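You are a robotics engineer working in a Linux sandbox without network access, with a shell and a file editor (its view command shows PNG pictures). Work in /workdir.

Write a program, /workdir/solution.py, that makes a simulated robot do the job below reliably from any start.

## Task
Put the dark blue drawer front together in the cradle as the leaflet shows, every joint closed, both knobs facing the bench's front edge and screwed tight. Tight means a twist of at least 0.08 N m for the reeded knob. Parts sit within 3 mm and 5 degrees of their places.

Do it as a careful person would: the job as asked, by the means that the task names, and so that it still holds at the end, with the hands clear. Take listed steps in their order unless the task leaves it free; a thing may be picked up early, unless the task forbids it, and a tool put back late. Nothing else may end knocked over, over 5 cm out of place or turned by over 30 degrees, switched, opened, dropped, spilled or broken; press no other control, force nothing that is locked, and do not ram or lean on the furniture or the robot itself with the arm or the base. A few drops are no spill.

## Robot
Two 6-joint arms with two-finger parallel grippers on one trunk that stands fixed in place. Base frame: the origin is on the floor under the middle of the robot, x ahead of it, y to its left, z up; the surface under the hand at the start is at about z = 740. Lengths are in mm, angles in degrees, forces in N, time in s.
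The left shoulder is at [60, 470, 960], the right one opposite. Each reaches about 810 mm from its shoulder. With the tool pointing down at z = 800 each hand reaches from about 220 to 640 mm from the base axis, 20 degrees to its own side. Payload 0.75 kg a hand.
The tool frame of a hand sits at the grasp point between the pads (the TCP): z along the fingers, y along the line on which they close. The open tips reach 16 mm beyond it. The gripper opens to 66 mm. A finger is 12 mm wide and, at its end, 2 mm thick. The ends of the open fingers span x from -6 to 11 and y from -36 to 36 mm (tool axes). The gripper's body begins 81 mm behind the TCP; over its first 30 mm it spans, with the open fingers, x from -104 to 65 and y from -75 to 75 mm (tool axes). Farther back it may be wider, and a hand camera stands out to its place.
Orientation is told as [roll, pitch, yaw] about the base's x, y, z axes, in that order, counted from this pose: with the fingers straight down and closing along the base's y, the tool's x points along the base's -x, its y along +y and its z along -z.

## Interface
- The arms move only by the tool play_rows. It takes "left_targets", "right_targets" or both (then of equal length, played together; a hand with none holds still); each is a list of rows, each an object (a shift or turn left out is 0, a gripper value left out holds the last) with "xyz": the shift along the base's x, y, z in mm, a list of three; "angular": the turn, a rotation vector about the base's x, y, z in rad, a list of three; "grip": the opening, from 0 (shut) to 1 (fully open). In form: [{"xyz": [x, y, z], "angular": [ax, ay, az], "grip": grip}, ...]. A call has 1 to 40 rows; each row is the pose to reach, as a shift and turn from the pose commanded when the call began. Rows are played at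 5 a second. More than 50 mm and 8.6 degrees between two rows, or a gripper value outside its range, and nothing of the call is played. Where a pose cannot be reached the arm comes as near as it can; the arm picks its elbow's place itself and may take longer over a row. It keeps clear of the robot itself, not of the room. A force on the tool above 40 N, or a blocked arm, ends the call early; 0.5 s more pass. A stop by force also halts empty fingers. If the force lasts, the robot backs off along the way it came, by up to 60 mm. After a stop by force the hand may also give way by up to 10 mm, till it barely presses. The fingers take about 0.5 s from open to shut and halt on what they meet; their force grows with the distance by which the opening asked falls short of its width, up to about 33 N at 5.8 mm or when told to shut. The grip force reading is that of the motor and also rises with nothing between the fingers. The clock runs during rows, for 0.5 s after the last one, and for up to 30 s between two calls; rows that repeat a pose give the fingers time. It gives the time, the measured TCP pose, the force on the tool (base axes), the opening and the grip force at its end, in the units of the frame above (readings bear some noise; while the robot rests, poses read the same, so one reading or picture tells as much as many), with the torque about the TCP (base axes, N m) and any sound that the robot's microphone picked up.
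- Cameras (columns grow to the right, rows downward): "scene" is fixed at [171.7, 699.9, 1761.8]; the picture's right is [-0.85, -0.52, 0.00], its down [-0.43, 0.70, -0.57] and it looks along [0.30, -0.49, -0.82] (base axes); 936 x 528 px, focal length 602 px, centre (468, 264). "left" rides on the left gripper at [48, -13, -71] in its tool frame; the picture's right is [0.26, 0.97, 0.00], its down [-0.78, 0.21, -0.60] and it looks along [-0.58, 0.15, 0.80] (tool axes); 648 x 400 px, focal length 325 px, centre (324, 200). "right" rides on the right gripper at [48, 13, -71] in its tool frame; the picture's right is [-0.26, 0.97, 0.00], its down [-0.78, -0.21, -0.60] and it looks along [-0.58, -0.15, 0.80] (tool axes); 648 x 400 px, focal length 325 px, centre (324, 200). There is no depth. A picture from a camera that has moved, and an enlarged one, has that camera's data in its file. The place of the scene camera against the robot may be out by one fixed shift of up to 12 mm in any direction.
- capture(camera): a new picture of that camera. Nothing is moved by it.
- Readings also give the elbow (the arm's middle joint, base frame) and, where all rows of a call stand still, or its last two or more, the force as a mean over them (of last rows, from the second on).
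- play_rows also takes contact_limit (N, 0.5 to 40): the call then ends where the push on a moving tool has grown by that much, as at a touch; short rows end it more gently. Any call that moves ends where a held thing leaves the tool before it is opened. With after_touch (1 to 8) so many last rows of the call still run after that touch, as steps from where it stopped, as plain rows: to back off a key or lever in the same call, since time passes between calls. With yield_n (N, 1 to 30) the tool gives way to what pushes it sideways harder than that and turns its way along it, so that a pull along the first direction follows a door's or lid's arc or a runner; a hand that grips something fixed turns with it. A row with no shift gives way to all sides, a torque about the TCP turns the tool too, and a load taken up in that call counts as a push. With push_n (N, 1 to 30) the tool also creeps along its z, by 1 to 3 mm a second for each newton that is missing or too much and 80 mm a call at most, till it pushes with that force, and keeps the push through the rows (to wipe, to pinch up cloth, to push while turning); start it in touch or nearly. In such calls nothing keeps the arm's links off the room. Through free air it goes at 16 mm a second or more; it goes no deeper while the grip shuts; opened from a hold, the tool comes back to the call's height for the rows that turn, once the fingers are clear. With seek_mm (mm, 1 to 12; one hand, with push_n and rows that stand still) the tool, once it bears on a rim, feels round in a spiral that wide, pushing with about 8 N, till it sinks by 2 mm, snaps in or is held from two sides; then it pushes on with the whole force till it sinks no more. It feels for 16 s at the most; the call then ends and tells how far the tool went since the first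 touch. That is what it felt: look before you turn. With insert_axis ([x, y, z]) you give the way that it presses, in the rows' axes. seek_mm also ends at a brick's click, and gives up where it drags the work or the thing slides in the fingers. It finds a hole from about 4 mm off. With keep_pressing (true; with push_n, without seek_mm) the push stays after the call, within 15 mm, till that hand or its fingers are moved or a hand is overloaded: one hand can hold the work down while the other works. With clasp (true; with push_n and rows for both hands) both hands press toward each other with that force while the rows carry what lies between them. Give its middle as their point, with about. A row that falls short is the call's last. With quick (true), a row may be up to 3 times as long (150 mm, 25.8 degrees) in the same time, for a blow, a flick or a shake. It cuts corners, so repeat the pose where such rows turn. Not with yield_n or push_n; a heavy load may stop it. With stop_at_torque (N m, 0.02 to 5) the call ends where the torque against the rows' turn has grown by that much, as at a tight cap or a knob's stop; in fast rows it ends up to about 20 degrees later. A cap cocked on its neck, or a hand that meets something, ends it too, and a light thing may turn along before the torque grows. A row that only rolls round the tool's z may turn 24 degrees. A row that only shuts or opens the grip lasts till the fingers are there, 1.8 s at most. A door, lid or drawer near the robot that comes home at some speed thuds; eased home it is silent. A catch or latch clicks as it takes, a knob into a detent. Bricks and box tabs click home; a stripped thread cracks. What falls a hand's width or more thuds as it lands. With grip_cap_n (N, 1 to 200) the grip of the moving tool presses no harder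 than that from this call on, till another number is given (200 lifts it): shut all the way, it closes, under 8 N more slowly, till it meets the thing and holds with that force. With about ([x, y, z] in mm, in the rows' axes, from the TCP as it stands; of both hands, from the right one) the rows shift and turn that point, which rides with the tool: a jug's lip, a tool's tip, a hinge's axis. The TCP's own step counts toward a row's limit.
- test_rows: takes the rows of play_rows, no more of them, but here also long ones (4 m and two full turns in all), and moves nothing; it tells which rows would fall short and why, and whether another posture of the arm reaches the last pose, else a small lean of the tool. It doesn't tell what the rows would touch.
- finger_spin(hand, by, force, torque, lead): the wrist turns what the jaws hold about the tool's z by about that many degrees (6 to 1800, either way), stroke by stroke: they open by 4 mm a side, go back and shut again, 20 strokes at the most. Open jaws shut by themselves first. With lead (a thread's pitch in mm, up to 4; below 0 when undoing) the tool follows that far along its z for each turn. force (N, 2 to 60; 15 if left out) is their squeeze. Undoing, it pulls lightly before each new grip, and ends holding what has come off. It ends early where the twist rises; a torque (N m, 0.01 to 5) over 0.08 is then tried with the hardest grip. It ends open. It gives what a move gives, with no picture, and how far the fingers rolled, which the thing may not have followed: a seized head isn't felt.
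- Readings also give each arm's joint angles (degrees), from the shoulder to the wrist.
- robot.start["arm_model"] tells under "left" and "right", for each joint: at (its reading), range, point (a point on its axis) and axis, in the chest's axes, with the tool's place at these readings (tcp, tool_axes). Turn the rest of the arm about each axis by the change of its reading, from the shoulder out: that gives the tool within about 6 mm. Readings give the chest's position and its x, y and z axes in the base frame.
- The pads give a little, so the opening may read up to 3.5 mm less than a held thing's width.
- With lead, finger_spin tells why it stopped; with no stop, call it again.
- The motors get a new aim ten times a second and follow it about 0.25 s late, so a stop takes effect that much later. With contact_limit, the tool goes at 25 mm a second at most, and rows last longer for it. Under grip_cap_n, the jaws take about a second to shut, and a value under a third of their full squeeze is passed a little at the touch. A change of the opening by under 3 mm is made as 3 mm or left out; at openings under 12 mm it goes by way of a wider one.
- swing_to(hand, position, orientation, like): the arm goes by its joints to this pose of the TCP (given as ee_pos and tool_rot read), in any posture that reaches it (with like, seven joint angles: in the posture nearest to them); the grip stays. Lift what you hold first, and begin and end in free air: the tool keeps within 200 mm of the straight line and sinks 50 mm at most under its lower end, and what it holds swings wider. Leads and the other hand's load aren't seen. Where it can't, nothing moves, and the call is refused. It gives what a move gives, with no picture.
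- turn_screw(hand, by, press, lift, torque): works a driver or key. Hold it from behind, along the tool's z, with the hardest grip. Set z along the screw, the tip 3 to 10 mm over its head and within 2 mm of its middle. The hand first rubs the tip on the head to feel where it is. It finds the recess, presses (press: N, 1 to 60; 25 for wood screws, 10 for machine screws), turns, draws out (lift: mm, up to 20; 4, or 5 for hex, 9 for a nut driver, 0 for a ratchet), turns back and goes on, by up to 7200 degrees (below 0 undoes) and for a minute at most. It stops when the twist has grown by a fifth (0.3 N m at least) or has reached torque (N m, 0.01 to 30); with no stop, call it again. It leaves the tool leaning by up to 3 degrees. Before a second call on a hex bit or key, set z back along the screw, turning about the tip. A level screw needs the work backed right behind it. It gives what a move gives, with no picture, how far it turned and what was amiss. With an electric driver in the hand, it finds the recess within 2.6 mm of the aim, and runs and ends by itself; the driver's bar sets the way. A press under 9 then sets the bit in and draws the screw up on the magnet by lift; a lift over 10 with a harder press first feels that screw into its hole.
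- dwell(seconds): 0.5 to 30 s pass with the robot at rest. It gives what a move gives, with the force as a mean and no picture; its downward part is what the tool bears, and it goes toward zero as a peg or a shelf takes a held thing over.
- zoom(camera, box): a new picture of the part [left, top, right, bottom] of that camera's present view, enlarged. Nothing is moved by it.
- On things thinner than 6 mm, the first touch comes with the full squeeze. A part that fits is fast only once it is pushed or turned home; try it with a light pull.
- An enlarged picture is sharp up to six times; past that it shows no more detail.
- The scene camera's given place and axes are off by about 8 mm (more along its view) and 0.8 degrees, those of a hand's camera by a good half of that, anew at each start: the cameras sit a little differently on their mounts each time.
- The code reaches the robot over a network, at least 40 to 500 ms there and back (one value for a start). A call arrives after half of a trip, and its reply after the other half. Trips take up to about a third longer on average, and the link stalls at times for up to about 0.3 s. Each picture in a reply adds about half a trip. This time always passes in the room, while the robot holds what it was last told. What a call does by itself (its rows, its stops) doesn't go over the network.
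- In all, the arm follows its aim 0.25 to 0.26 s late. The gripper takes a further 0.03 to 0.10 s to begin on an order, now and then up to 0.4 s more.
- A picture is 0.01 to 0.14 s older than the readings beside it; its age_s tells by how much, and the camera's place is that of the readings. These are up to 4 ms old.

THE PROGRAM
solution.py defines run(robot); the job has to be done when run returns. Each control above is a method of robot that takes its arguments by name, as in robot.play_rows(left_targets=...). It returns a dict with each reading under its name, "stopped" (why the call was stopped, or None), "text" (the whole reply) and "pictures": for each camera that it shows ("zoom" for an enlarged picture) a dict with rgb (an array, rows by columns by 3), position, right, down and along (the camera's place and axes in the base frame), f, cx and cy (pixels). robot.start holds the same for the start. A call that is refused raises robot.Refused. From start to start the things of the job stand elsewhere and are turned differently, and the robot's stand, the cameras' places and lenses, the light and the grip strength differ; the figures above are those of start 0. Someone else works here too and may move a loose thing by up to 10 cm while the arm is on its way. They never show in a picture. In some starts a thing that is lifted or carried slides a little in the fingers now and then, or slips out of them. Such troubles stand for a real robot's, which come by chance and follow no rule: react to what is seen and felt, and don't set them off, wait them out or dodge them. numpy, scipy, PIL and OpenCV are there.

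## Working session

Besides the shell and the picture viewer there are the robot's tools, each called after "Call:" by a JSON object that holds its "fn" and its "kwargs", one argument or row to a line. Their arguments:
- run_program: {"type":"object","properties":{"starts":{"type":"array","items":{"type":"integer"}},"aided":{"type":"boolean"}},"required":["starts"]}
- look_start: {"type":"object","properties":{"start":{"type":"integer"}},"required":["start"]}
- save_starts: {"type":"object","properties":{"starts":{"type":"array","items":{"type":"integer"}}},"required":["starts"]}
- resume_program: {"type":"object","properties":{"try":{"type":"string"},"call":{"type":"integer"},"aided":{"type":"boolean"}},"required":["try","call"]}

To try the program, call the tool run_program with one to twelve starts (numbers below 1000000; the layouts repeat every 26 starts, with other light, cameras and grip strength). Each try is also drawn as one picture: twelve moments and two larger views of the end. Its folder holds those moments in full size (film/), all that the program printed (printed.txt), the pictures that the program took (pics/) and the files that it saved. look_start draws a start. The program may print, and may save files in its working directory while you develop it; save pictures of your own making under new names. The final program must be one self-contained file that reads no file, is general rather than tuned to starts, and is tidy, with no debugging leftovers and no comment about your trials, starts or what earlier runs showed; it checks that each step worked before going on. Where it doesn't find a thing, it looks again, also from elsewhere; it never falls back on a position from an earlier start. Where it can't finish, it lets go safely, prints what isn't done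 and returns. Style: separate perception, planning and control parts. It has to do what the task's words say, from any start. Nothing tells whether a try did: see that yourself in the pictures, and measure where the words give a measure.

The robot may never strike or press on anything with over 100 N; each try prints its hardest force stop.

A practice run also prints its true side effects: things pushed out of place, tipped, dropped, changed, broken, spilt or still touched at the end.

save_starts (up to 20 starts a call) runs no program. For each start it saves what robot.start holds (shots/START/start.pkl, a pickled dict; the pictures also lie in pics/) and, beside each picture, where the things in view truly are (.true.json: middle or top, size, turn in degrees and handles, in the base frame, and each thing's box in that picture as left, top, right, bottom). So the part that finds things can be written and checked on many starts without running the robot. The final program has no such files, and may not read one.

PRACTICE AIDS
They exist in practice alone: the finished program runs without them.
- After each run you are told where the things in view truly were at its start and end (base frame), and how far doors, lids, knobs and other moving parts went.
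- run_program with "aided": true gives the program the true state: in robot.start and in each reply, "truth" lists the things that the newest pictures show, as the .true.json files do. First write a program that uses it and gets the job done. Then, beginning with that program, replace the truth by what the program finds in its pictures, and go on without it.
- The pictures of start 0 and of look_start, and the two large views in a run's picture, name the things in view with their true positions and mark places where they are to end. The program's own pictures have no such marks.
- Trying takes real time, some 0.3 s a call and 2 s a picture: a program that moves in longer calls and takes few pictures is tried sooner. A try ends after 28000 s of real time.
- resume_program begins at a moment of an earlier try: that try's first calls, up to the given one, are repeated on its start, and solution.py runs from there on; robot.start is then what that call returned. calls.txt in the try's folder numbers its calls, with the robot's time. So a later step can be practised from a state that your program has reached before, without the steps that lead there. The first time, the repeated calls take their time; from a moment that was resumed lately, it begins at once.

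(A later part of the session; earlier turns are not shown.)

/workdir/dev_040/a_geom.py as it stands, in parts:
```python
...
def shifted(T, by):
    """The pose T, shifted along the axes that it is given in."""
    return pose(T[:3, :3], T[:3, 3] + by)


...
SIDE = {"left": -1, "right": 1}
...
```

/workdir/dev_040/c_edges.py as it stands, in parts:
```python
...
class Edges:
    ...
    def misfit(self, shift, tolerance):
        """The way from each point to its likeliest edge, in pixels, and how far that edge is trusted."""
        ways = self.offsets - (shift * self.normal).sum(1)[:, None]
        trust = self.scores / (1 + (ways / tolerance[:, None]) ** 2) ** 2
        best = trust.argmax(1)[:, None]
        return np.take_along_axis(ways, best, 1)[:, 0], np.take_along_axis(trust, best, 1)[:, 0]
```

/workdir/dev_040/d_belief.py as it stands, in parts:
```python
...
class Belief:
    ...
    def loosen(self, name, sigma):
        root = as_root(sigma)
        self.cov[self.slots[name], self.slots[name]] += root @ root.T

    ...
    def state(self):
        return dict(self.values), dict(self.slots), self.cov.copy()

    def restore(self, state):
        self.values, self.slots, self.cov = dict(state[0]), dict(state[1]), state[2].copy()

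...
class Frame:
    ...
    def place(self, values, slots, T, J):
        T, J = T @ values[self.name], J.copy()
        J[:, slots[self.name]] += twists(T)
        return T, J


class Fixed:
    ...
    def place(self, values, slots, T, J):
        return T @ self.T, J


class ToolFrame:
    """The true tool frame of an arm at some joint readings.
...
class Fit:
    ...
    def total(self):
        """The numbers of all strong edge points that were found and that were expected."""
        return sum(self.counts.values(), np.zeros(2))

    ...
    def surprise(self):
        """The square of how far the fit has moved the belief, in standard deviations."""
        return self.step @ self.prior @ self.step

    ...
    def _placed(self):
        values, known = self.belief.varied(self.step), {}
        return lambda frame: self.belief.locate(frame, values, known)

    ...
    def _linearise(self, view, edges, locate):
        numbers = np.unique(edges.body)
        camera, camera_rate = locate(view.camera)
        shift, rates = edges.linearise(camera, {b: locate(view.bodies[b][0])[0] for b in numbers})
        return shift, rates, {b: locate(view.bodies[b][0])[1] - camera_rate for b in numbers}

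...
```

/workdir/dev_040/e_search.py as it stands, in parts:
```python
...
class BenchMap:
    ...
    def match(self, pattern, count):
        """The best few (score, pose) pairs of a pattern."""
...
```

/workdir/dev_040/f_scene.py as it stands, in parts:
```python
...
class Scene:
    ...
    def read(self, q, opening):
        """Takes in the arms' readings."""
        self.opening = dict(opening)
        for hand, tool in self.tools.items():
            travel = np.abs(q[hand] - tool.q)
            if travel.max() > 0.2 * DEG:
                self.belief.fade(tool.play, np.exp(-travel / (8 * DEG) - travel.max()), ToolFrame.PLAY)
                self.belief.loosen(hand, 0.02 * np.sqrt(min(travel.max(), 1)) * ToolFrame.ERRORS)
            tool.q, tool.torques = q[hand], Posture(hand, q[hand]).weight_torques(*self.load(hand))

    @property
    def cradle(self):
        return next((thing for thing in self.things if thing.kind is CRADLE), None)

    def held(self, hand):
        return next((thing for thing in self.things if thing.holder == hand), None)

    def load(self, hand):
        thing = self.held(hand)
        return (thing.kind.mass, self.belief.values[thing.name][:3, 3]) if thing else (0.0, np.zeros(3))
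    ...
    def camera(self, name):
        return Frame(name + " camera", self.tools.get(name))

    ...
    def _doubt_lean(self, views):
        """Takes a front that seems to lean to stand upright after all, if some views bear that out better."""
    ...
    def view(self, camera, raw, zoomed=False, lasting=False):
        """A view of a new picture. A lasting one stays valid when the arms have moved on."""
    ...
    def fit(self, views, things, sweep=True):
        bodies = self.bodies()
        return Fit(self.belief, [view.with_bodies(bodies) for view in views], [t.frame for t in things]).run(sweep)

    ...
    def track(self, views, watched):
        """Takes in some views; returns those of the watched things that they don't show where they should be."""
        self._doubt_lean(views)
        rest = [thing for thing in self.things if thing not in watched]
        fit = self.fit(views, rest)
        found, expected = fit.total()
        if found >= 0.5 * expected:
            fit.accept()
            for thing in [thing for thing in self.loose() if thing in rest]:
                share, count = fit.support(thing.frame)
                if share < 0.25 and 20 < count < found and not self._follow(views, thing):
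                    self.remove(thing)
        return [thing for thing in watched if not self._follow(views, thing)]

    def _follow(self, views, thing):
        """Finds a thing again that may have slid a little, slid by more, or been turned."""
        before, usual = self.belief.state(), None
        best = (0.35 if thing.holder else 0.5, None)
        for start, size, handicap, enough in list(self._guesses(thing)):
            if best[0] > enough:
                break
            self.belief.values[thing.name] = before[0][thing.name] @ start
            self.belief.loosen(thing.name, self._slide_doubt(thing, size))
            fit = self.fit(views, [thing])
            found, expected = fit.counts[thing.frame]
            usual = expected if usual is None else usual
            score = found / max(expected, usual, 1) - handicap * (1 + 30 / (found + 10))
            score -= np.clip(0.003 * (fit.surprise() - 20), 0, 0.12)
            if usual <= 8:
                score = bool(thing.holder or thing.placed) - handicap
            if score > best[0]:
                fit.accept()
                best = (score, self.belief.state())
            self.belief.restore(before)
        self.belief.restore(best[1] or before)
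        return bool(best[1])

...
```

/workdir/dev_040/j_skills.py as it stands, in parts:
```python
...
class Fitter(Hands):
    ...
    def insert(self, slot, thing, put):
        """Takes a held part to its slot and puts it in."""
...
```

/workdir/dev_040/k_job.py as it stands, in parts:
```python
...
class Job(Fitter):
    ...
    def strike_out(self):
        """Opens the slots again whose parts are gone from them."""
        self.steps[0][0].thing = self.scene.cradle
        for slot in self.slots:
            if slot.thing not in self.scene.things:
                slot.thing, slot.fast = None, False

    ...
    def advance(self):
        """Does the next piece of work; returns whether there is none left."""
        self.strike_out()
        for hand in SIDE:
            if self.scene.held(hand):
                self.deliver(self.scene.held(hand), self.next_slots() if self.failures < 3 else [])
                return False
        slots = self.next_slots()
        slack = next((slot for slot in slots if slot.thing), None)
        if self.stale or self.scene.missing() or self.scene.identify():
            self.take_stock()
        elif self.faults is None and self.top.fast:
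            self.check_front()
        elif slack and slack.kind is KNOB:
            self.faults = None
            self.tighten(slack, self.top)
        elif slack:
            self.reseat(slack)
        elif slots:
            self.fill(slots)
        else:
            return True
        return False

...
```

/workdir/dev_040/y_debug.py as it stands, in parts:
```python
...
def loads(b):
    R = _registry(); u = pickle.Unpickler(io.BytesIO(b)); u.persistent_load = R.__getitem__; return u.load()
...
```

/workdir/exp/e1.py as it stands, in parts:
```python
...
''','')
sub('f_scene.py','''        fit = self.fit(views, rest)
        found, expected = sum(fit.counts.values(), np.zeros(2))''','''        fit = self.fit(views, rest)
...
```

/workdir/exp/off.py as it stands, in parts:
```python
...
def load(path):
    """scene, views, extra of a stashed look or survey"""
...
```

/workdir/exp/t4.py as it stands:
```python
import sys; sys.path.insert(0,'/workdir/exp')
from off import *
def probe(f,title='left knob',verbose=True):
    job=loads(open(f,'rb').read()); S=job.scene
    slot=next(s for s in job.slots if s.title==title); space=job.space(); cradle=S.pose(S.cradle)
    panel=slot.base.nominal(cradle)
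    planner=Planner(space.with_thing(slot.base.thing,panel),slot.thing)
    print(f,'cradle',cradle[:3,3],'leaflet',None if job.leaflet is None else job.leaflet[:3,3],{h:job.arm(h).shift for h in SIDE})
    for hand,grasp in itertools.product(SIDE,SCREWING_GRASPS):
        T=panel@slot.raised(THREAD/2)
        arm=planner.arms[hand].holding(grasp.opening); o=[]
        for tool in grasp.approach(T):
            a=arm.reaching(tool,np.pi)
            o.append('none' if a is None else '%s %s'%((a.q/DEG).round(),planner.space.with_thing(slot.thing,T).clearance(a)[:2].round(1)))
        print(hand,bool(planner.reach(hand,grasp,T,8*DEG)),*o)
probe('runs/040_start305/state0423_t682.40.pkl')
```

View /tmp/m.png

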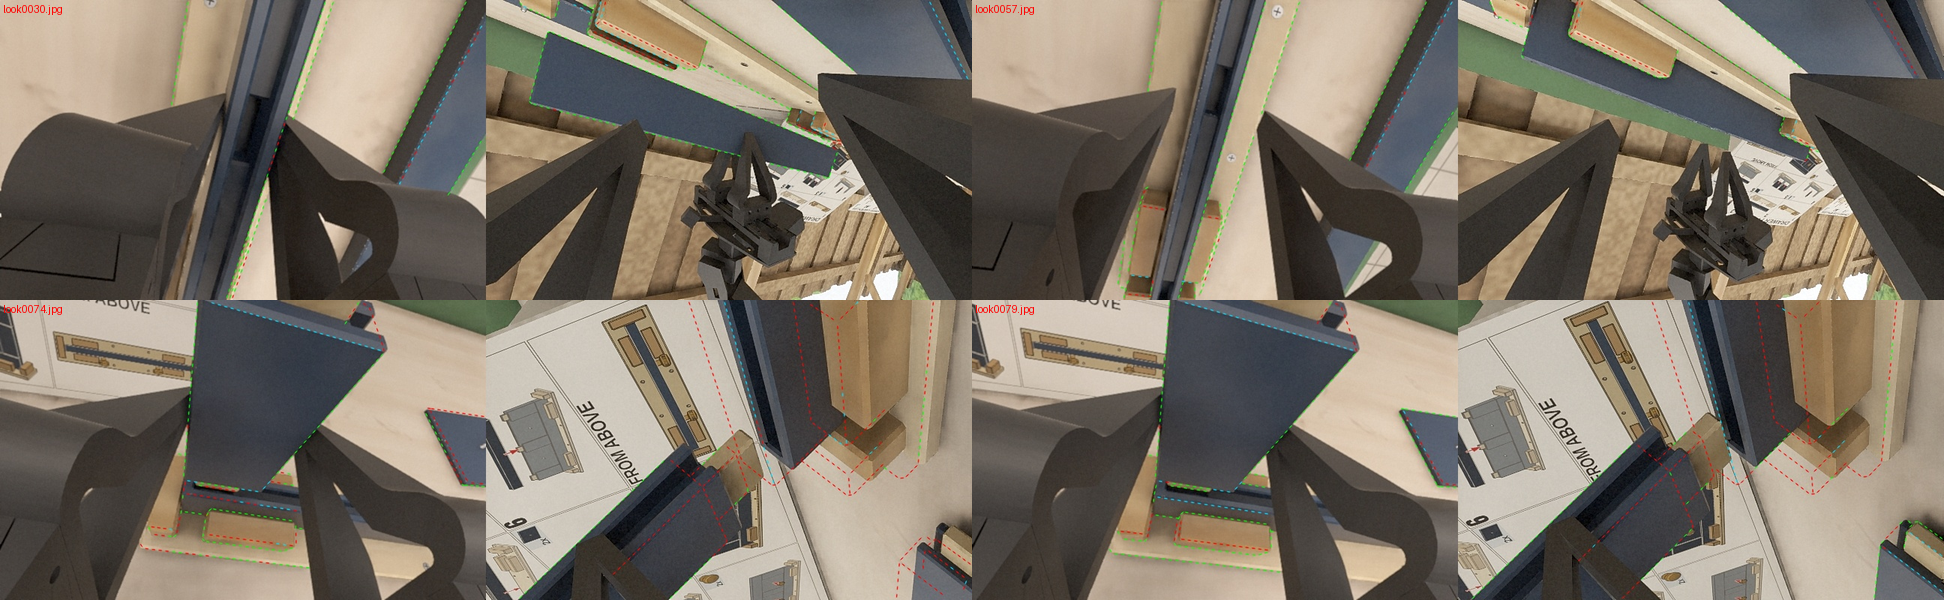

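```bash
cd /workdir && cat exp/l9.py; cat exp/off.py; sed -n 1,110p dev/y_debug.py
```

```text
import sys; sys.path.insert(0,'/workdir/exp')
from off import *
out={}
fs=sorted(glob.glob('runs/039_start*/look*.pkl'))[::2]
for f in fs:
    try: S,V,W=load(f)
    except Exception as e: continue
    lost=S.track(V,W)
    out[f]=(bool(lost),{t.name:S.belief.relative(t.frame,V[0].camera)[0] for t in W if t in S.things},len(S.things),W[0].family if W else '')
pickle.dump(out,open(sys.argv[1],'wb'))
print(len(out))
import os,sys,pickle,json,time,glob
for f in sorted(glob.glob('/workdir/'+os.environ.get('DEV','dev')+'/[a-y]_*.py')): exec(compile(open(f).read(),f,'exec'))
np.set_printoptions(precision=2,suppress=True,linewidth=190)
def overlay_k(rgb,E,shift=None,k=1,gam=0.7):
    im=cv2.resize((255*(rgb/255.)**gam).astype(np.uint8),None,fx=k,fy=k,interpolation=cv2.INTER_CUBIC)
    for e in E:
        sh=np.zeros_like(e.pixels) if shift is None else shift
        if hasattr(e,'offsets'): w,t=e.misfit(sh,np.full(len(sh),1.5))
        else: t=np.ones(len(sh))
        for u,n,tt,f in zip(e.pixels+sh,e.normal,t,e.firm):
            c=((0,255,0) if f else (0,220,255)) if tt>0.2 else (255,0,0)
            a=((u+0.5)*k-0.5); tn=np.array([n[1],-n[0]])*2*k
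            cv2.line(im,tuple((16*(a-tn)).astype(int).tolist()),tuple((16*(a+tn)).astype(int).tolist()),c,1,cv2.LINE_AA,4)
    return im
def sheet(ims,cols,path='/tmp/a.png'):
    h=max(i.shape[0] for i in ims); w=max(i.shape[1] for i in ims)
    W=np.zeros((h*((len(ims)+cols-1)//cols),w*cols,3),np.uint8)
    for k,i in enumerate(ims): W[k//cols*h:k//cols*h+i.shape[0],k%cols*w:k%cols*w+i.shape[1]]=i
    cv2.imwrite(path,W[...,::-1])
def truth(s):
    th={}
    for f in glob.glob(f'/workdir/shots/{s%26}/pics/*.true.json'):
        for t in json.load(open(f))['things']: th[(t['name'],tuple(t['centre']))]=t
    return [t for t in th.values() if t['name']!='leaflet']
def compare(S,s):
    tr=truth(s); o=[]
    for t in S.things:
        T=S.pose(t); c=apply(T,(t.kind.probes.min(0)+t.kind.probes.max(0))/2)
        if t.family=='cradle': o.append('cradle %s %.1f'%(T[:2,3].round(1),np.degrees(np.arctan2(T[1,0],T[0,0])))); continue
        m=min(tr,key=lambda x:np.linalg.norm(x['centre']-c)); o.append('%s/%s%s'%(t.family[:2],m['name'].split()[-1][:2],(c-m['centre']).round(0).astype(int)))
    return ' '.join(o)
def readq(r): return {h:joint_angles(h,tool_reading(r,h)) for h in SIDE},{h:r[h+'_grip_width'] for h in SIDE}

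def load(path):
    """scene, views, extra of a stashed look or survey"""
    S,V,X=loads(open(path,'rb').read()); S.__dict__.setdefault('fallen',set()); d=os.path.dirname(path)
    calls=[int(l.split()[0]) for l in open(d+'/calls.txt') if 'capture' in l or 'zoom' in l]
    files=dict(zip(calls[::-1],sorted(glob.glob(d+'/pics/*.png'),key=lambda f:int(os.path.basename(f).split('_')[0]))[::-1]))
    for v in V:
        f=[files[v.picture.call]]
        rgb=cv2.imread(f[0])[...,::-1]; p=Picture(dict(v.picture.info,rgb=rgb),v.picture.balance); p.rgb=rgb; p.info=v.picture.info; p.call=v.picture.call; v.picture=p
    return S,V,X


# ---- development only ----
import glob, io, pickle, re, sys, time
np.set_printoptions(precision=1, suppress=True, linewidth=220)
G = globals()
def _registry():
    R = {}
    for k, v in G.items():
        if isinstance(v, type) and v.__module__ == G["__name__"]: R["c:" + k] = v
        elif isinstance(v, Kind): R["k:" + k] = v; R["s:" + k] = v.shape
        elif isinstance(v, Shape): R["h:" + k] = v
    for k, v in FINGERS.items(): R[f"f:{k}"] = v
    R["robot"] = G.get("ROBOT_NOW", R)
    return R
def dumps(obj):
    ids = {id(v): k for k, v in _registry().items()}
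    f = io.BytesIO(); p = pickle.Pickler(f); p.persistent_id = lambda o: ids.get(id(o)); p.dump(obj); return f.getvalue()
def loads(b):
    R = _registry(); u = pickle.Unpickler(io.BytesIO(b)); u.persistent_load = R.__getitem__; return u.load()
class Counting:
    def __init__(self, robot):
        self._r, self.start, self.Refused, self.n, self.last = robot, robot.start, robot.Refused, 0, robot.start; self.time = robot.start['time']
    def __getattr__(self, name):
        def call(**kw):
            self.n += 1; self.last = r = getattr(self._r, name)(**kw); self.time = r.get('time', self.time)
            if "truth" in r:
                tt = r["truth"]; TRUTH["raw"] = tt
                if name in ("capture", "zoom"): TRUTH["now"] = (TRUTH.get("now", []) if TRUTH.get("n") == self.n - 1 else []) + [x for x in tt if "centre" in x]; TRUTH["n"] = self.n
            if r.get("stopped") or name in ("finger_spin",) or re.search("sound|hear|crack|click|thud|out of reach", r["text"]): say("  !", name, r.get("stopped"), "|", " ".join(l for l in r["text"].split("\n") if "out of reach" in l or not re.match(r"(left|right|time|chest)", l))[:420])
            return r
        return call
def say(*a):
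    r = G.get("ROBOT_NOW")
    if not r: return print(*a)
    with open("log.txt", "a") as f: print("[%d %.0f]" % (r.n, r.time), *a, file=f)
def overlay(rgb, E, gam=0.7):
    im = np.ascontiguousarray((255 * (rgb / 255.) ** gam).astype(np.uint8))
    for e in E:
        t = e.misfit(np.zeros_like(e.pixels), np.full(len(e.pixels), 1.5))[1] if hasattr(e, "offsets") else np.ones(len(e.pixels))
        for u, n, tt, f in zip(e.pixels, e.normal, t, e.firm):
            c = ((0, 255, 0) if f else (0, 220, 255)) if tt > 0.2 else (255, 0, 0)
            tn = np.array([n[1], -n[0]]) * 2
            cv2.line(im, tuple((16 * (u - tn)).astype(int).tolist()), tuple((16 * (u + tn)).astype(int).tolist()), c, 1, cv2.LINE_AA, 4)
    return im
def wrap(cls, name):
    def deco(f):
        old = getattr(cls, name); setattr(cls, name, lambda *a, **k: f(old, *a, **k))
    return deco
@wrap(Scene, "view")
def _(old, self, camera, raw, *a, **k):
    v = old(self, camera, raw, *a, **k); v.picture.rgb = raw["rgb"]; v.picture.info = {k: x for k, x in raw.items() if k != "rgb"}
    v.picture.call = G["ROBOT_NOW"].n if "ROBOT_NOW" in G else 0
    return v
def draw(scene, views):
    ims = []
    for v in views:
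        f = Fit(scene.belief, [v.with_bodies(scene.bodies())], [t.frame for t in scene.things]); f._sample()
        for e in f.edges: e.search(4, 9)
        im = overlay(v.picture.rgb, f.edges); ims.append(cv2.resize(im, None, fx=400 / im.shape[0], fy=400 / im.shape[0], interpolation=cv2.INTER_AREA))
    return np.hstack(ims)
def stash(tag, scene, views, extra=None):
    keep = [(v.picture.rgb, v.picture.channels) for v in views]
    for v in views: v.picture.rgb = v.picture.channels = None
    open(f"{tag}.pkl", "wb").write(dumps((scene, views, extra)))
    for v, k in zip(views, keep): v.picture.rgb, v.picture.channels = k
def describe(scene):
    return " ".join("%s%s" % (t.kind.name[:2] + t.name.split()[1], scene.pose(t)[:3, 3].round().astype(int)) for t in scene.things)
SUP = []
@wrap(Scene, "fit")
def _(old, self, views, things, *a):
    f = old(self, views, things, *a); c = sum(f.counts.values(), np.zeros(2)); SUP.append("%d/%d" % tuple(c)); return f
TRUTH = {}
def errs(scene, watched):
    tr = TRUTH.get("now")
    if not tr: return ""
    def err(t):
        c = apply(scene.pose(t), (t.kind.probes.min(0) + t.kind.probes.max(0)) / 2)
        m = min(tr, key=lambda x: np.linalg.norm(np.array(x["centre"]) - c)); return c - m["centre"]
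    ref = [t for t in scene.things if t.placed and t.kind is RAIL][:1]
    return "ERR " + " ".join(str(err(t) - (err(ref[0]) if ref and t is not ref[0] else 0)) for t in watched)
@wrap(Scene, "track")
def _(old, self, views, watched):
    if "ROBOT_NOW" not in G: return old(self, views, watched)
    n = G["ROBOT_NOW"].n; stash(f"look{n:04d}", self, views, watched); before = {t: self.pose(t) for t in self.things}; held = {t: self.belief.values[t.name] for t in watched}
    SUP.clear(); r = old(self, views, watched)
    cv2.imwrite(f"look{n:04d}.jpg", draw(self, views)[..., ::-1])
    gone = [t.name for t in before if t not in self.things]
    say("    look", " ".join("%s d%.1f/%.1f" % (t.name, gap(held[t], self.belief.values[t.name])[0], gap(held[t], self.belief.values[t.name])[1] / DEG) for t in watched), " ".join(SUP), "LOST" * bool(r), "GONE %s" % gone if gone else "", errs(self, watched))
    return r
@wrap(Scene, "survey")
def _(old, self, views):
    if "ROBOT_NOW" not in G: return old(self, views)
    n = G["ROBOT_NOW"].n; stash(f"survey{n:04d}", self, views); t0 = time.process_time()
    r = old(self, views); say("survey tied", len(r), "of", len(views), describe(self), self.missing(), "%.0fs" % (time.process_time() - t0))
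    return r
@wrap(Scene, "place_camera")
def _(old, self, hand, views):
    r = old(self, hand, views); D = inverse(nominal_mount(hand)) @ self.belief.values[hand + " camera"]
    say("MOUNT", hand, r, D[:3, 3], rotation_vector(D[:3, :3]) / DEG); return r
def checkpoint(job):
    r = G["ROBOT_NOW"]
    if "time" not in r.last: r.dwell(seconds=0.5)
    say("checkpoint"); open("state%04d_t%.2f.pkl" % (r.n, r.last["time"]), "wb").write(dumps(job))
def restore(robot):
    """The job as it was saved at the moment that this run resumes."""
    G["ROBOT_NOW"] = r = Counting(robot)
    if robot.start["time"] > 0:
        start = os.getcwd().split("start")[-1].split("_")[0]
        f = sorted(glob.glob("/workdir/runs/*start%s*/state*_t%.2f.pkl" % (start, robot.start["time"])))[-1]
```

```bash
cd /workdir && python3 - <<'E'
import glob,re,collections
rows=[]
for f in sorted(glob.glob('runs/0[34][0-9]_start*/log.txt')):
    if f[5:8] not in('036','037','039','040'): continue
    n=0;low=[]
    for l in open(f):
        m=re.match(r'\[(\d+) \d+\]\s+look (\w+ \d+) d\S+ (\d+)/(\d+)',l)
        if m:
            n+=1
            a,b=int(m[3]),int(m[4])
            if b>50 and a<0.7*b: low.append(f'{m[1]}:{a}/{b}')
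    print(f[5:-8],n,len(low),' '.join(low[:14]))
E
ls runs/040_start305/*.pkl | head -30
```

```text
036_start208 182 2 536:42/63 541:41/63
036_start210 155 0 
036_start212 137 1 90:121/174
036_start215 145 1 15:89/143
036_start217 145 10 85:133/236 88:122/224 93:125/225 97:125/224 101:130/240 107:141/241 111:156/250 114:149/246 189:87/126 196:93/157
036_start219 165 4 81:166/258 86:176/268 261:115/185 518:64/129
036_start221 140 1 267:52/76
036_start225 141 6 309:70/106 312:73/107 318:68/106 321:65/106 324:62/96 329:61/100
036_start226 144 0 
036_start228 140 0 
036_start229 154 1 624:64/96
036_start231 150 2 124:118/183 466:74/109
037_start235 17 1 18:57/145
037_start237 146 4 186:112/186 189:120/195 345:60/98 385:48/69
037_start239 141 6 203:60/139 207:75/126 211:82/153 360:57/82 367:61/88 374:42/79
037_start240 158 1 426:57/86
037_start242 140 1 374:71/109
037_start244 145 1 454:93/133
037_start246 144 0 
037_start248 151 3 177:78/123 195:82/125 202:111/161
037_start249 148 3 98:24/98 107:17/76 389:55/96
037_start250 143 12 181:115/196 248:36/52 340:54/98 347:58/95 352:58/91 356:55/95 360:62/91 365:48/78 368:47/81 371:46/79 378:55/82 430:76/122
037_start253 148 1 84:45/72
037_start256 144 2 230:73/111 366:48/73
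039_start235 147 1 385:76/110
039_start258 141 0 
039_start259 171 0 
039_start261 139 0 
039_start263 142 6 357:46/68 363:40/58 366:40/60 370:37/56 373:32/51 396:66/95
039_start265 158 0 
039_start266 161 0 
039_start268 145 1 270:38/56
039_start270 163 2 159:81/119 170:76/118
039_start272 160 0 
039_start275 66 3 86:86/135 186:113/166 193:125/180
039_start277 146 2 156:92/148 401:164/268
040_start286 162 0 
040_start288 151 1 416:54/85
040_start290 155 4 61:9/74 63:1/77 67:11/56 100:51/98
040_start293 151 1 305:100/150
040_start295 143 12 171:60/93 182:62/105 186:89/146 327:37/54 330:35/52 344:35/54 351:35/54 357:34/55 363:35/62 366:35/64 369:47/74 382:56/88
040_start297 153 5 364:55/97 374:73/105 378:60/95 389:46/95 392:66/107
040_start299 146 0 
040_start300 151 0 
040_start301 141 4 206:117/189 358:61/91 365:58/92 368:46/69
040_start302 139 5 191:59/184 194:100/181 257:51/91 353:42/61 360:39/56
040_start304 149 0 
040_start305 116 16 74:111/241 79:124/231 82:151/234 85:150/235 88:147/226 91:146/235 94:139/231 97:151/237 102:173/274 105:94/171 177:16/133 348:49/74 371:39/57 374:43/73
runs/040_start305/look0013.pkl
runs/040_start305/look0015.pkl
runs/040_start305/look0018.pkl
runs/040_start305/look0020.pkl
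runs/040_start305/look0024.pkl
runs/040_start305/look0026.pkl
runs/040_start305/look0030.pkl
runs/040_start305/look0037.pkl
runs/040_start305/look0041.pkl
runs/040_start305/look0045.pkl
runs/040_start305/look0048.pkl
runs/040_start305/look0051.pkl
runs/040_start305/look0057.pkl
runs/040_start305/look0061.pkl
runs/040_start305/look0063.pkl
runs/040_start305/look0068.pkl
runs/040_start305/look0070.pkl
runs/040_start305/look0074.pkl
runs/040_start305/look0079.pkl
runs/040_start305/look0082.pkl
runs/040_start305/look0085.pkl
runs/040_start305/look0088.pkl
runs/040_start305/look0091.pkl
runs/040_start305/look0094.pkl
runs/040_start305/look0097.pkl
runs/040_start305/look0102.pkl
runs/040_start305/look0105.pkl
runs/040_start305/look0107.pkl
runs/040_start305/look0111.pkl
runs/040_start305/look0114.pkl
```

```bash
cd /workdir && cat > exp/l10.py <<'E'
import sys,re; sys.path.insert(0,'/workdir/exp')
from off import *
def perview(fit):
    o=[]
    for v,e in zip(fit.seen,fit.edges):
        loc=fit._placed(); shift,_,_=fit._linearise(v,e,loc)
        noise=np.hypot(0.4,e.blur*e.picture.f/e.depth); t=e.misfit(shift,np.hypot(.7,2*noise))[1]
        o.append('%s%d/%d'%(v.camera.name[0],(t[e.sure]>0.2).sum(),e.sure.sum()))
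    return ' '.join(o)
cases=[]
for f in sorted(glob.glob('runs/0[34][0-9]_start*/log.txt')):
    if f[5:8] not in('036','037','039','040'): continue
    for l in open(f):
        m=re.match(r'\[(\d+) \d+\]\s+look (\w+ \d+) d\S+ (\d+)/(\d+)',l)
        if m and int(m[4])>50 and int(m[3])<0.7*int(m[4]): cases.append(f[:-7]+'look%04d.pkl'%int(m[1]))
for f in cases:
    try: S,V,W=load(f)
    except Exception as e: print(f,'--'); continue
    S._doubt_lean(V); rest=[t for t in S.things if t not in W]
    a=S.fit(V,rest); o=[perview(a)]; st=S.belief.state()
    for share in (0.3,1.0):
        for h in SIDE: S.belief.loosen(h,share*ToolFrame.ERRORS)
        b=S.fit(V,rest); o.append(perview(b)+' x%.2f s%.0f'%(b.total()[0]/max(a.total()[0],1),b.surprise())); S.belief.restore(st)
    print(f[5:-4],W[0].name,'|',' | '.join(o),flush=True)
E
timeout 550 python3 exp/l10.py
```

```text
036_start208/look0536 rail 14 | l18/40 r23/23 | l20/43 r23/23 x1.02 s2 | l27/38 r22/22 x1.19 s4
036_start208/look0541 rail 14 | l19/41 r22/22 | l20/41 r22/22 x1.02 s2 | l22/42 r22/22 x1.07 s3
036_start212/look0090 upright 30 | r121/174 | r150/176 x1.23 s2 | r150/177 x1.24 s1
036_start215/look0015 upright 29 | l89/143 | l89/143 x1.00 s1 | l89/143 x1.00 s1
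036_start217/look0085 upright 62 | l99/109 r39/139 | l103/108 r123/137 x1.63 s35 | l95/108 r124/138 x1.59 s22
036_start217/look0088 upright 62 | l94/98 r27/140 | l91/98 r131/140 x1.80 s57 | l83/99 r132/143 x1.76 s25
036_start217/look0093 upright 62 | l94/97 r32/141 | l79/94 r125/137 x1.64 s57 | l78/95 r127/141 x1.63 s16
036_start217/look0097 upright 62 | l95/100 r35/138 | l92/102 r96/118 x1.46 s20 | l92/101 r122/137 x1.65 s11
036_start217/look0101 upright 62 | l98/102 r34/156 | l99/103 r118/156 x1.64 s51 | l99/103 r111/158 x1.62 s14
036_start217/look0107 upright 62 | l99/103 r48/156 | l96/103 r128/159 x1.55 s31 | l92/104 r140/158 x1.60 s16
036_start217/look0111 upright 62 | l100/109 r61/161 | l96/103 r112/158 x1.30 s24 | l98/108 r114/158 x1.32 s13
036_start217/look0114 upright 62 | l96/101 r60/166 | l97/101 r126/164 x1.42 s20 | l103/110 r130/165 x1.46 s8
036_start217/look0189 upright 30 | l17/17 r70/109 | l17/17 r91/111 x1.25 s8 | l17/17 r90/110 x1.24 s7
036_start217/look0196 upright 30 | l30/30 r63/127 | l30/30 r108/129 x1.49 s11 | l30/31 r124/136 x1.61 s12
036_start219/look0081 rail 28 | l146/154 r20/107 | l146/154 r99/107 x1.46 s2 | l146/154 r97/106 x1.45 s2
036_start219/look0086 rail 28 | l149/157 r31/115 | l149/157 r109/114 x1.42 s2 | l150/158 r108/113 x1.43 s2
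036_start219/look0261 upright 30 | l5/6 r107/182 | l5/7 r181/184 x1.62 s3 | l5/7 r181/185 x1.62 s3
036_start219/look0518 knob 63 | l45/49 | l46/50 x1.02 s6 | l44/45 x0.98 s3
036_start221/look0267 panel 17 | r1/1 l51/75 | r0/0 l61/75 x1.17 s8 | r0/0 l61/75 x1.17 s4
036_start225/look0309 rail 7 | l21/38 r50/69 | l20/20 r51/66 x0.99 s7 | l20/21 r49/64 x0.96 s6
036_start225/look0312 rail 7 | l18/38 r56/70 | l14/15 r52/63 x0.89 s5 | l14/15 r52/63 x0.89 s5
036_start225/look0318 rail 7 | l20/40 r51/69 | l19/19 r51/69 x0.97 s7 | l19/19 r46/64 x0.92 s5
036_start225/look0321 rail 7 | l21/42 r46/66 | l27/35 r49/71 x1.13 s20 | l3/14 r48/64 x0.75 s4
036_start225/look0324 rail 7 | l18/34 r46/64 | l17/18 r46/65 x0.98 s5 | l4/17 r48/63 x0.83 s15
036_start225/look0329 rail 7 | l18/37 r45/65 | l17/18 r46/66 x1.02 s4 | l17/18 r46/64 x1.02 s3
036_start229/look0624 knob 46 | r47/47 | r48/48 x1.02 s3 | r48/48 x1.02 s1
036_start231/look0124 upright 37 | r117/183 | r136/167 x1.15 s21 | r138/186 x1.17 s7
036_start231/look0466 rail 12 | l33/63 r41/46 | l44/64 r40/46 x1.15 s2 | l43/61 r40/46 x1.12 s1
037_start235/look0018 upright 22 | l58/145 | l104/153 x1.86 s35 | l127/157 x2.19 s15
037_start237/look0186 upright 39 | l19/19 r96/170 | l19/19 r134/171 x1.34 s4 | l19/19 r96/147 x1.01 s40
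037_start237/look0189 upright 39 | l20/20 r103/178 | l20/20 r128/171 x1.23 s11 | l20/20 r126/177 x1.17 s4
037_start237/look0345 rail 12 | l22/47 r38/51 | l31/40 r32/37 x1.05 s16 | l30/38 r33/36 x1.05 s5
037_start237/look0385 rail 12 | l29/46 r19/23 | l25/46 r23/23 x1.00 s10 | l17/37 r24/30 x0.85 s5
037_start239/look0203 upright 24 | l6/10 r65/148 | l6/6 r129/151 x1.88 s22 | l6/6 r135/154 x1.96 s21
037_start239/look0207 upright 24 | r91/143 | r115/147 x1.25 s3 | r103/135 x1.12 s4
037_start239/look0211 upright 24 | l20/20 r70/155 | l20/20 r107/137 x1.40 s7 | l20/20 r109/142 x1.43 s9
037_start239/look0360 rail 7 | l26/43 r32/39 | l43/52 r33/39 x1.33 s23 | l42/51 r27/32 x1.23 s8
037_start239/look0367 rail 7 | l25/47 r36/41 | l25/25 r32/34 x0.93 s5 | l35/41 r27/28 x1.02 s8
037_start239/look0374 rail 7 | l9/44 r31/35 | l31/38 r33/36 x1.52 s10 | l21/21 r33/45 x1.29 s4
037_start240/look0426 rail 7 | l21/36 r35/50 | l16/16 r34/48 x0.88 s2 | l16/16 r34/48 x0.88 s3
037_start242/look0374 rail 11 | r38/72 l34/38 | r36/41 l36/39 x0.99 s9 | r38/50 l36/39 x1.03 s10
037_start244/look0454 rail 63 | l61/89 r31/44 | l60/78 r33/45 x0.95 s12 | l74/80 r31/45 x1.13 s27
037_start248/look0177 upright 29 | l2/2 r76/122 | l3/3 r109/126 x1.41 s10 | l3/3 r105/125 x1.37 s10
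037_start248/look0195 upright 29 | l7/7 r76/119 | l7/7 r100/118 x1.29 s9 | l7/7 r96/117 x1.24 s7
037_start248/look0202 upright 29 | l25/26 r87/137 | l24/25 r91/124 x1.02 s12 | l24/25 r88/120 x0.98 s4
037_start249/look0098 upright 39 | l24/98 | l24/98 x1.00 s1 | l24/98 x1.00 s2
037_start249/look0107 upright 39 | l17/76 | l17/76 x1.00 s1 | l18/64 x1.06 s1
037_start249/look0389 rail 15 | l38/74 r19/24 | l38/72 r20/24 x1.00 s4 | l47/67 r20/24 x1.19 s7
037_start250/look0181 upright 26 | l16/22 r99/174 | l16/22 r115/173 x1.14 s37 | l15/22 r79/163 x0.82 s27
037_start250/look0248 panel 19 | r36/52 | r40/52 x1.11 s1 | r42/51 x1.17 s1
037_start250/look0340 rail 45 | l20/33 r34/65 | l20/20 r22/53 x0.78 s13 | l45/48 r35/65 x1.43 s23
037_start250/look0347 rail 45 | l19/30 r38/65 | l19/33 r38/65 x0.98 s7 | l19/20 r30/57 x0.84 s3
037_start250/look0352 rail 45 | l19/26 r39/65 | l28/29 r36/66 x1.10 s11 | l19/20 r37/66 x0.97 s3
037_start250/look0356 rail 45 | l27/38 r30/57 | l27/28 r26/51 x0.96 s6 | l26/26 r25/51 x0.91 s5
037_start250/look0360 rail 45 | l26/28 r36/63 | l20/21 r34/62 x0.84 s4 | l19/20 r34/61 x0.87 s5
037_start250/look0365 rail 45 | l20/21 r28/57 | l23/24 r32/55 x1.15 s8 | l19/20 r33/59 x1.08 s6
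037_start250/look0368 rail 45 | l19/23 r28/58 | l20/21 r33/58 x1.13 s5 | l32/33 r32/60 x1.36 s5
037_start250/look0371 rail 45 | l18/21 r28/58 | l17/20 r32/58 x1.07 s4 | l18/20 r32/58 x1.09 s6
037_start250/look0378 rail 45 | l22/24 r34/59 | l25/27 r36/60 x1.09 s7 | l19/21 r37/60 x1.00 s6
037_start250/look0430 knob 43 | l46/48 | l47/48 x1.02 s8 | l47/48 x1.02 s3
037_start253/look0084 upright 50 | r45/72 | r68/71 x1.53 s20 | r62/71 x1.40 s15
037_start256/look0230 panel 19 | r72/111 | r107/111 x1.47 s5 | r106/111 x1.45 s3
037_start256/look0366 rail 47 | l38/59 r10/14 | l33/54 r11/15 x0.98 s2 | l33/36 r11/15 x0.92 s2
039_start235/look0385 rail 49 | l50/79 r26/32 | l76/79 r27/32 x1.34 s11 | l75/77 r27/32 x1.34 s3
039_start263/look0357 rail 49 | l26/42 r20/26 | l26/35 r19/23 x0.98 s5 | l25/27 r15/21 x0.85 s3
039_start263/look0363 rail 49 | l19/31 r20/27 | l25/32 r19/25 x1.10 s6 | l25/26 r17/23 x1.02 s1
039_start263/look0366 rail 49 | l16/31 r24/29 | l21/22 r17/23 x0.93 s3 | l18/31 r22/30 x1.00 s2
039_start263/look0370 rail 49 | l15/26 r22/30 | l16/17 r18/27 x0.92 s2 | l17/17 r16/24 x0.89 s2
039_start263/look0373 rail 49 | l16/23 r16/28 | l17/19 r18/30 x1.09 s5 | l31/46 r17/32 x1.44 s11
039_start263/look0396 knob 42 | l66/96 | l71/96 x1.13 s18 | l65/96 x1.07 s11
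039_start268/look0270 panel 48 | r38/56 | r38/56 x1.00 s0 | r39/58 x1.00 s1
039_start270/look0159 upright 48 | r87/125 | r76/123 x0.87 s7 | r107/124 x1.21 s2
039_start270/look0170 upright 48 | r82/124 | r84/124 x1.02 s0 | r84/89 x1.02 s0
039_start275/look0086 upright 27 | r88/154 | r97/153 x1.11 s9 | r99/151 x1.12 s6
039_start275/look0186 upright 20 | r109/166 | r135/164 x1.19 s7 | r105/159 x0.93 s14
039_start275/look0193 upright 20 | l20/20 r105/160 | l20/20 r117/159 x1.10 s9 | l20/20 r110/156 x1.05 s6
039_start277/look0156 upright 26 | l6/6 r89/145 | l6/6 r139/145 x1.53 s4 | l6/6 r139/145 x1.53 s3
039_start277/look0401 knob 43 | l50/50 r114/218 | l48/50 r109/216 x0.96 s32 | l48/48 r112/218 x0.96 s9
040_start288/look0416 rail 18 | r22/35 l32/50 | r21/35 l44/48 x1.20 s7 | r34/36 l39/41 x1.37 s8
040_start290/look0061 upright 35 | l9/74 | l9/74 x1.00 s1 | l11/61 x1.22 s5
040_start290/look0063 upright 35 | l1/77 | l3/81 x3.00 s3 | l9/60 x9.00 s7
040_start290/look0067 upright 35 | l11/56 | l11/54 x1.00 s0 | l6/49 x0.55 s5
040_start290/look0100 upright 42 | l51/98 | l54/97 x1.04 s2 | l59/92 x1.18 s13
040_start293/look0305 panel 48 | r75/100 l25/50 | r75/99 l31/53 x1.07 s9 | r76/98 l30/49 x1.05 s8
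040_start295/look0171 upright 51 | r58/93 | r77/89 x1.28 s9 | r78/88 x1.30 s9
040_start295/look0182 upright 51 | l8/8 r51/97 | l8/8 r77/96 x1.39 s5 | l8/8 r76/94 x1.37 s4
040_start295/look0186 upright 51 | l20/20 r68/126 | l19/19 r83/104 x1.15 s9 | l19/19 r80/99 x1.11 s7
040_start295/look0327 rail 12 | l19/35 r18/19 | l29/37 r23/24 x1.41 s22 | l26/34 r15/16 x1.11 s5
040_start295/look0330 rail 12 | l19/34 r16/18 | l18/42 r17/18 x1.00 s3 | l18/41 r16/17 x0.97 s1
040_start295/look0344 rail 12 | l18/35 r17/19 | l18/18 r34/35 x1.49 s1 | l18/18 r33/36 x1.46 s19
040_start295/look0351 rail 12 | l18/36 r17/18 | l17/18 r15/16 x0.91 s3 | l18/18 r20/22 x1.09 s1
040_start295/look0357 rail 12 | l17/37 r17/18 | l17/18 r25/26 x1.24 s1 | l18/18 r22/23 x1.18 s0
040_start295/look0363 rail 12 | l17/37 r18/25 | l17/18 r24/25 x1.17 s2 | l18/18 r22/23 x1.14 s1
040_start295/look0366 rail 12 | l18/39 r17/25 | l17/18 r29/35 x1.31 s1 | l26/36 r20/20 x1.31 s8
040_start295/look0369 rail 12 | l17/33 r30/41 | l17/18 r29/39 x0.98 s3 | l18/18 r32/35 x1.06 s2
040_start295/look0382 rail 12 | l33/55 r23/33 | l36/56 r26/34 x1.14 s10 | l42/55 r26/34 x1.23 s13
040_start297/look0364 rail 43 | l25/43 r29/54 | l30/43 r38/51 x1.24 s15 | l32/42 r26/36 x1.05 s13
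040_start297/look0374 rail 43 | l29/45 r43/60 | l33/44 r50/54 x1.14 s14 | l44/54 r26/31 x0.96 s12
040_start297/look0378 rail 43 | l24/41 r36/54 | l23/39 r28/38 x0.92 s7 | l30/41 r24/36 x0.90 s10
040_start297/look0389 rail 43 | l23/48 r23/47 | l26/49 r34/42 x1.28 s6 | l10/23 r27/57 x0.80 s10
040_start297/look0392 rail 43 | l23/39 r43/68 | l26/37 r58/67 x1.27 s7 | l8/20 r57/77 x0.98 s4
040_start301/look0206 upright 43 | l18/18 r98/171 | l18/18 r130/174 x1.26 s7 | l18/18 r123/178 x1.20 s6
040_start301/look0358 rail 19 | l18/33 r42/58 | l20/20 r47/61 x1.11 s14 | l22/33 r39/54 x1.00 s8
040_start301/look0365 rail 19 | l18/42 r40/50 | l15/15 r34/44 x0.84 s4 | l15/15 r35/57 x0.88 s1
040_start301/look0368 rail 19 | l17/31 r29/38 | l18/40 r30/38 x1.07 s3 | l22/41 r32/38 x1.17 s5
040_start302/look0191 upright 39 | r56/184 | r162/182 x2.75 s3 | r163/182 x2.75 s2
040_start302/look0194 upright 39 | l0/1 r94/180 | l0/1 r166/182 x1.66 s5 | l12/14 r163/178 x1.75 s12
040_start302/look0257 panel 20 | r28/69 l21/22 | r57/70 l21/22 x1.53 s13 | r58/71 l20/21 x1.53 s15
040_start302/look0353 rail 8 | l24/34 r21/27 | l25/34 r38/44 x1.52 s10 | l32/44 r38/46 x1.69 s4
040_start302/look0360 rail 8 | l19/30 r19/26 | l26/34 r25/26 x1.31 s10 | l26/35 r32/36 x1.49 s7
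040_start305/look0074 upright 34 | l104/108 r7/133 | l104/108 r109/122 x1.96 s13 | l103/108 r113/122 x1.95 s6
040_start305/look0079 upright 34 | l98/104 r26/127 | l99/104 r101/118 x1.65 s12 | l99/104 r104/117 x1.66 s6
040_start305/look0082 upright 34 | l103/108 r48/126 | l105/108 r91/114 x1.30 s15 | l105/108 r89/115 x1.29 s9
040_start305/look0085 upright 34 | l103/107 r47/128 | l101/105 r93/117 x1.30 s14 | l101/105 r95/117 x1.31 s6
040_start305/look0088 upright 34 | l98/102 r49/124 | l99/102 r92/113 x1.31 s15 | l99/102 r94/114 x1.31 s6
040_start305/look0091 upright 34 | l94/101 r52/134 | l95/101 r85/123 x1.24 s22 | l96/102 r90/123 x1.28 s5
040_start305/look0094 upright 34 | l90/100 r49/131 | l91/100 r80/120 x1.25 s16 | l96/102 r80/119 x1.29 s6
040_start305/look0097 upright 34 | l98/103 r54/134 | l100/104 r89/123 x1.27 s16 | l101/104 r86/122 x1.25 s7
040_start305/look0102 upright 34 | l137/157 r36/117 | l138/158 r94/113 x1.34 s12 | l135/158 r93/113 x1.34 s5
040_start305/look0105 upright 27 | l94/171 | l94/171 x1.01 s14 | l92/173 x0.98 s12
040_start305/look0177 upright 20 | l3/3 r13/130 | l3/3 r108/136 x6.94 s7 | l4/4 r127/140 x8.38 s8
040_start305/look0348 rail 7 | l26/46 r23/28 | l34/41 r22/31 x1.14 s25 | l39/48 r17/24 x1.14 s15
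040_start305/look0371 rail 7 | l22/28 r16/29 | l22/29 r15/28 x0.97 s5 | l33/44 r20/23 x1.36 s17
040_start305/look0374 rail 7 | l25/45 r18/28 | l24/30 r16/25 x0.93 s6 | l26/32 r16/25 x0.98 s10
040_start305/look0377 rail 7 | l22/41 r11/25 | l21/21 r14/25 x1.06 s5 | l2/17 r14/25 x0.48 s12
040_start305/look0383 rail 7 | l40/63 r9/25 | l48/54 r12/25 x1.24 s14 | l48/65 r20/25 x1.41 s8
```

```bash
cd /workdir && python3 - <<'E'
import sys
sys.path.insert(0,'/workdir/exp'); from ed import *
sub('f_scene.py','''        fit = self.fit(views, rest)
        found, expected = fit.total()
        if found >= 0.5 * expected:''','''        fit = self._lock_on(views, rest)
        found, expected = fit.total()
        if found >= 0.5 * expected:''')
sub('f_scene.py','''    def _follow(self, views, thing):''','''    def _lock_on(self, views, things):
        """Fits some things to some views. An arm's errors are doubted anew if many more edges then fall into place."""
        fit = self.fit(views, things)
        for hand in [view.camera.parent.hand for view in views if view.camera.parent]:
            (found, expected), before = fit.total(), self.belief.state()
            many = 1.15 * found + 12
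            if many < expected:
                self.belief.loosen(hand, 0.5 * ToolFrame.ERRORS)
                again = self.fit(views, things)
                if again.total()[0] > many:
                    fit = again
                else:
                    self.belief.restore(before)
        return fit

    def _follow(self, views, thing):''')
sub('f_scene.py','''    @property
    def cradle(self):''','''    def recentre(self):
        """Shifts all that is believed so that the shoulders are, on average, where they are read.

        Pictures tell only where things stand against each other, so the whole can drift.
        """
        values = self.belief.values
        drift = np.mean([values[hand][10:] for hand in SIDE], 0) * (1, 1, 0)
        for hand in SIDE:
            values[hand] = values[hand] - np.r_[np.zeros(10), drift]
        for name in ["scene camera"] + [thing.name for thing in self.things if thing.frame.parent is None]:
            values[name] = shifted(values[name], -drift)

    @property
    def cradle(self):''')
sub('k_job.py','''        self.strike_out()
        for hand in SIDE:''','''        self.scene.recentre()
        self.strike_out()
        for hand in SIDE:''')
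E
cat >> exp/t4.py <<'E'
E
sed -i 's/job=loads(open(f,.rb.).read()); S=job.scene$/job=loads(open(f,"rb").read()); S=job.scene; S.recentre()/' exp/t4.py && python3 exp/t4.py
cat > exp/l11.py <<'E'
import sys,re; sys.path.insert(0,'/workdir/exp')
from off import *
n=0;k=0
for f in sorted(glob.glob(sys.argv[1])):
    try: S,V,W=load(f)
    except Exception as e: continue
    n+=1
    S._doubt_lean(V); rest=[t for t in S.things if t not in W]
    a=S.fit(V,rest).total(); c0=np.trace(S.belief.cov)
    b=S._lock_on(V,rest)
    if np.trace(S.belief.cov)!=c0: k+=1; print(f[5:-4],W[0].name,a,b.total(),'s%.0f'%b.surprise(),flush=True)
print(n,k)
E
(timeout 570 python3 exp/l11.py 'runs/040_start2*/look*.pkl' > /tmp/a.txt &  timeout 570 python3 exp/l11.py 'runs/040_start3*/look*.pkl' > /tmp/b.txt; wait); cat /tmp/a.txt /tmp/b.txt
```

```text
runs/040_start305/state0423_t682.40.pkl cradle [470.35  94.85 739.99] leaflet [555.   477.14 740.  ] {'left': array([-5.73,  0.25,  2.38]), 'right': array([ 5.73, -0.25, -0.79])}
left True [  59.   45.  116. -119.   81.  164.] [34.1  8.9] [  62.   45.  118. -116.   82.  165.] [14.7  9.4] [  62.   36.  121. -115.   80.  160.] [38.8 23.6]
left True [  59.   45.  116. -119.   81.  134.] [34.1  4. ] [  62.   45.  118. -116.   82.  135.] [14.7  5.2] [  62.   36.  121. -115.   80.  130.] [38.8 11.3]
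left True [  59.   45.  116. -119.   81.  104.] [34.1  4. ] [  62.   45.  118. -116.   82.  105.] [14.7  5.2] [  62.   36.  121. -115.   80.  100.] [38.8  6.3]
left True [  59.   45.  116. -119.   81.   74.] [28.9  8.9] [  62.   45.  118. -116.   82.   75.] [14.7  9.4] [  62.   36.  121. -115.   80.   70.] [38.8  6.7]
left True [  59.   45.  116. -119.   81.   44.] [34.1  4. ] [  62.   45.  118. -116.   82.   45.] [14.7  5.2] [  62.   36.  121. -115.   80.   40.] [38.8  8.5]
left False [  59.   45.  116. -119.   81.   14.] [5.1 4. ] [  62.   45.  118. -116.   82.   15.] [5.1 5.2] [  62.   36.  121. -115.   80.   10.] [38.8 17.6]
left False [  59.   45.  116. -119.   81.  -16.] [-6.2  8.9] [  62.   45.  118. -116.   82.  -15.] [-6.2  9.4] [  62.   36.  121. -115.   80.  -20.] [38.8 30. ]
left False [  59.   45.  116. -119.   81.  -46.] [5.1 4. ] [  62.   45.  118. -116.   82.  -45.] [5.1 5.2] [  62.   36.  121. -115.   80.  -50.] [38.8 17.6]
left True [  59.   45.  116. -119.   81.  -76.] [34.1  4. ] [  62.   45.  118. -116.   82.  -75.] [14.7  5.2] [  62.   36.  121. -115.   80.  -80.] [38.8  8.5]
left True [  59.   45.  116. -119.   81. -106.] [28.9  8.9] [  62.   45.  118. -116.   82. -105.] [14.7  9.4] [  62.   36.  121. -115.   80. -110.] [38.8  6.7]
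left True [  59.   45.  116. -119.   81. -136.] [34.1  4. ] [  62.   45.  118. -116.   82. -135.] [14.7  5.2] [  62.   36.  121. -115.   80. -140.] [38.8  6.3]
left True [  59.   45.  116. -119.   81. -166.] [34.1  4. ] [  62.   45.  118. -116.   82. -165.] [14.7  5.2] [  62.   36.  121. -115.   80. -170.] [38.8 11.3]
right False none none none
right False none none none
right False none none none
right False none none none
right False none none none
right False none none none
right False none none none
right False none none none
right False none none none
right False none none none
right False none none none
right False none none none
040_start295/look0182 upright 51 [ 62. 105.] [ 85. 102.] s8
040_start297/look0053 rail 45 [137. 184.] [179. 185.] s3
040_start297/look0184 upright 19 [ 4. 38.] [27. 32.] s31
040_start297/look0190 upright 19 [ 3. 24.] [24. 26.] s31
1061 4
040_start300/look0335 rail 8 [ 75. 101.] [100. 114.] s20
040_start301/look0206 upright 43 [117. 189.] [150. 194.] s7
040_start302/look0191 upright 39 [ 59. 184.] [163. 182.] s3
040_start302/look0194 upright 39 [100. 181.] [166. 183.] s5
040_start302/look0257 panel 20 [51. 91.] [79. 93.] s8
040_start302/look0353 rail 8 [42. 61.] [63. 80.] s17
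040_start305/look0074 upright 34 [111. 241.] [216. 230.] s10
040_start305/look0079 upright 34 [124. 231.] [204. 221.] s11
040_start305/look0082 upright 34 [151. 234.] [196. 222.] s16
040_start305/look0085 upright 34 [150. 235.] [196. 224.] s31
040_start305/look0088 upright 34 [147. 226.] [192. 215.] s10
040_start305/look0091 upright 34 [146. 235.] [188. 224.] s12
040_start305/look0094 upright 34 [139. 231.] [186. 220.] s11
040_start305/look0097 upright 34 [151. 237.] [188. 226.] s11
040_start305/look0102 upright 34 [173. 274.] [231. 270.] s10
040_start305/look0177 upright 20 [ 16. 133.] [141. 144.] s11
696 16
```

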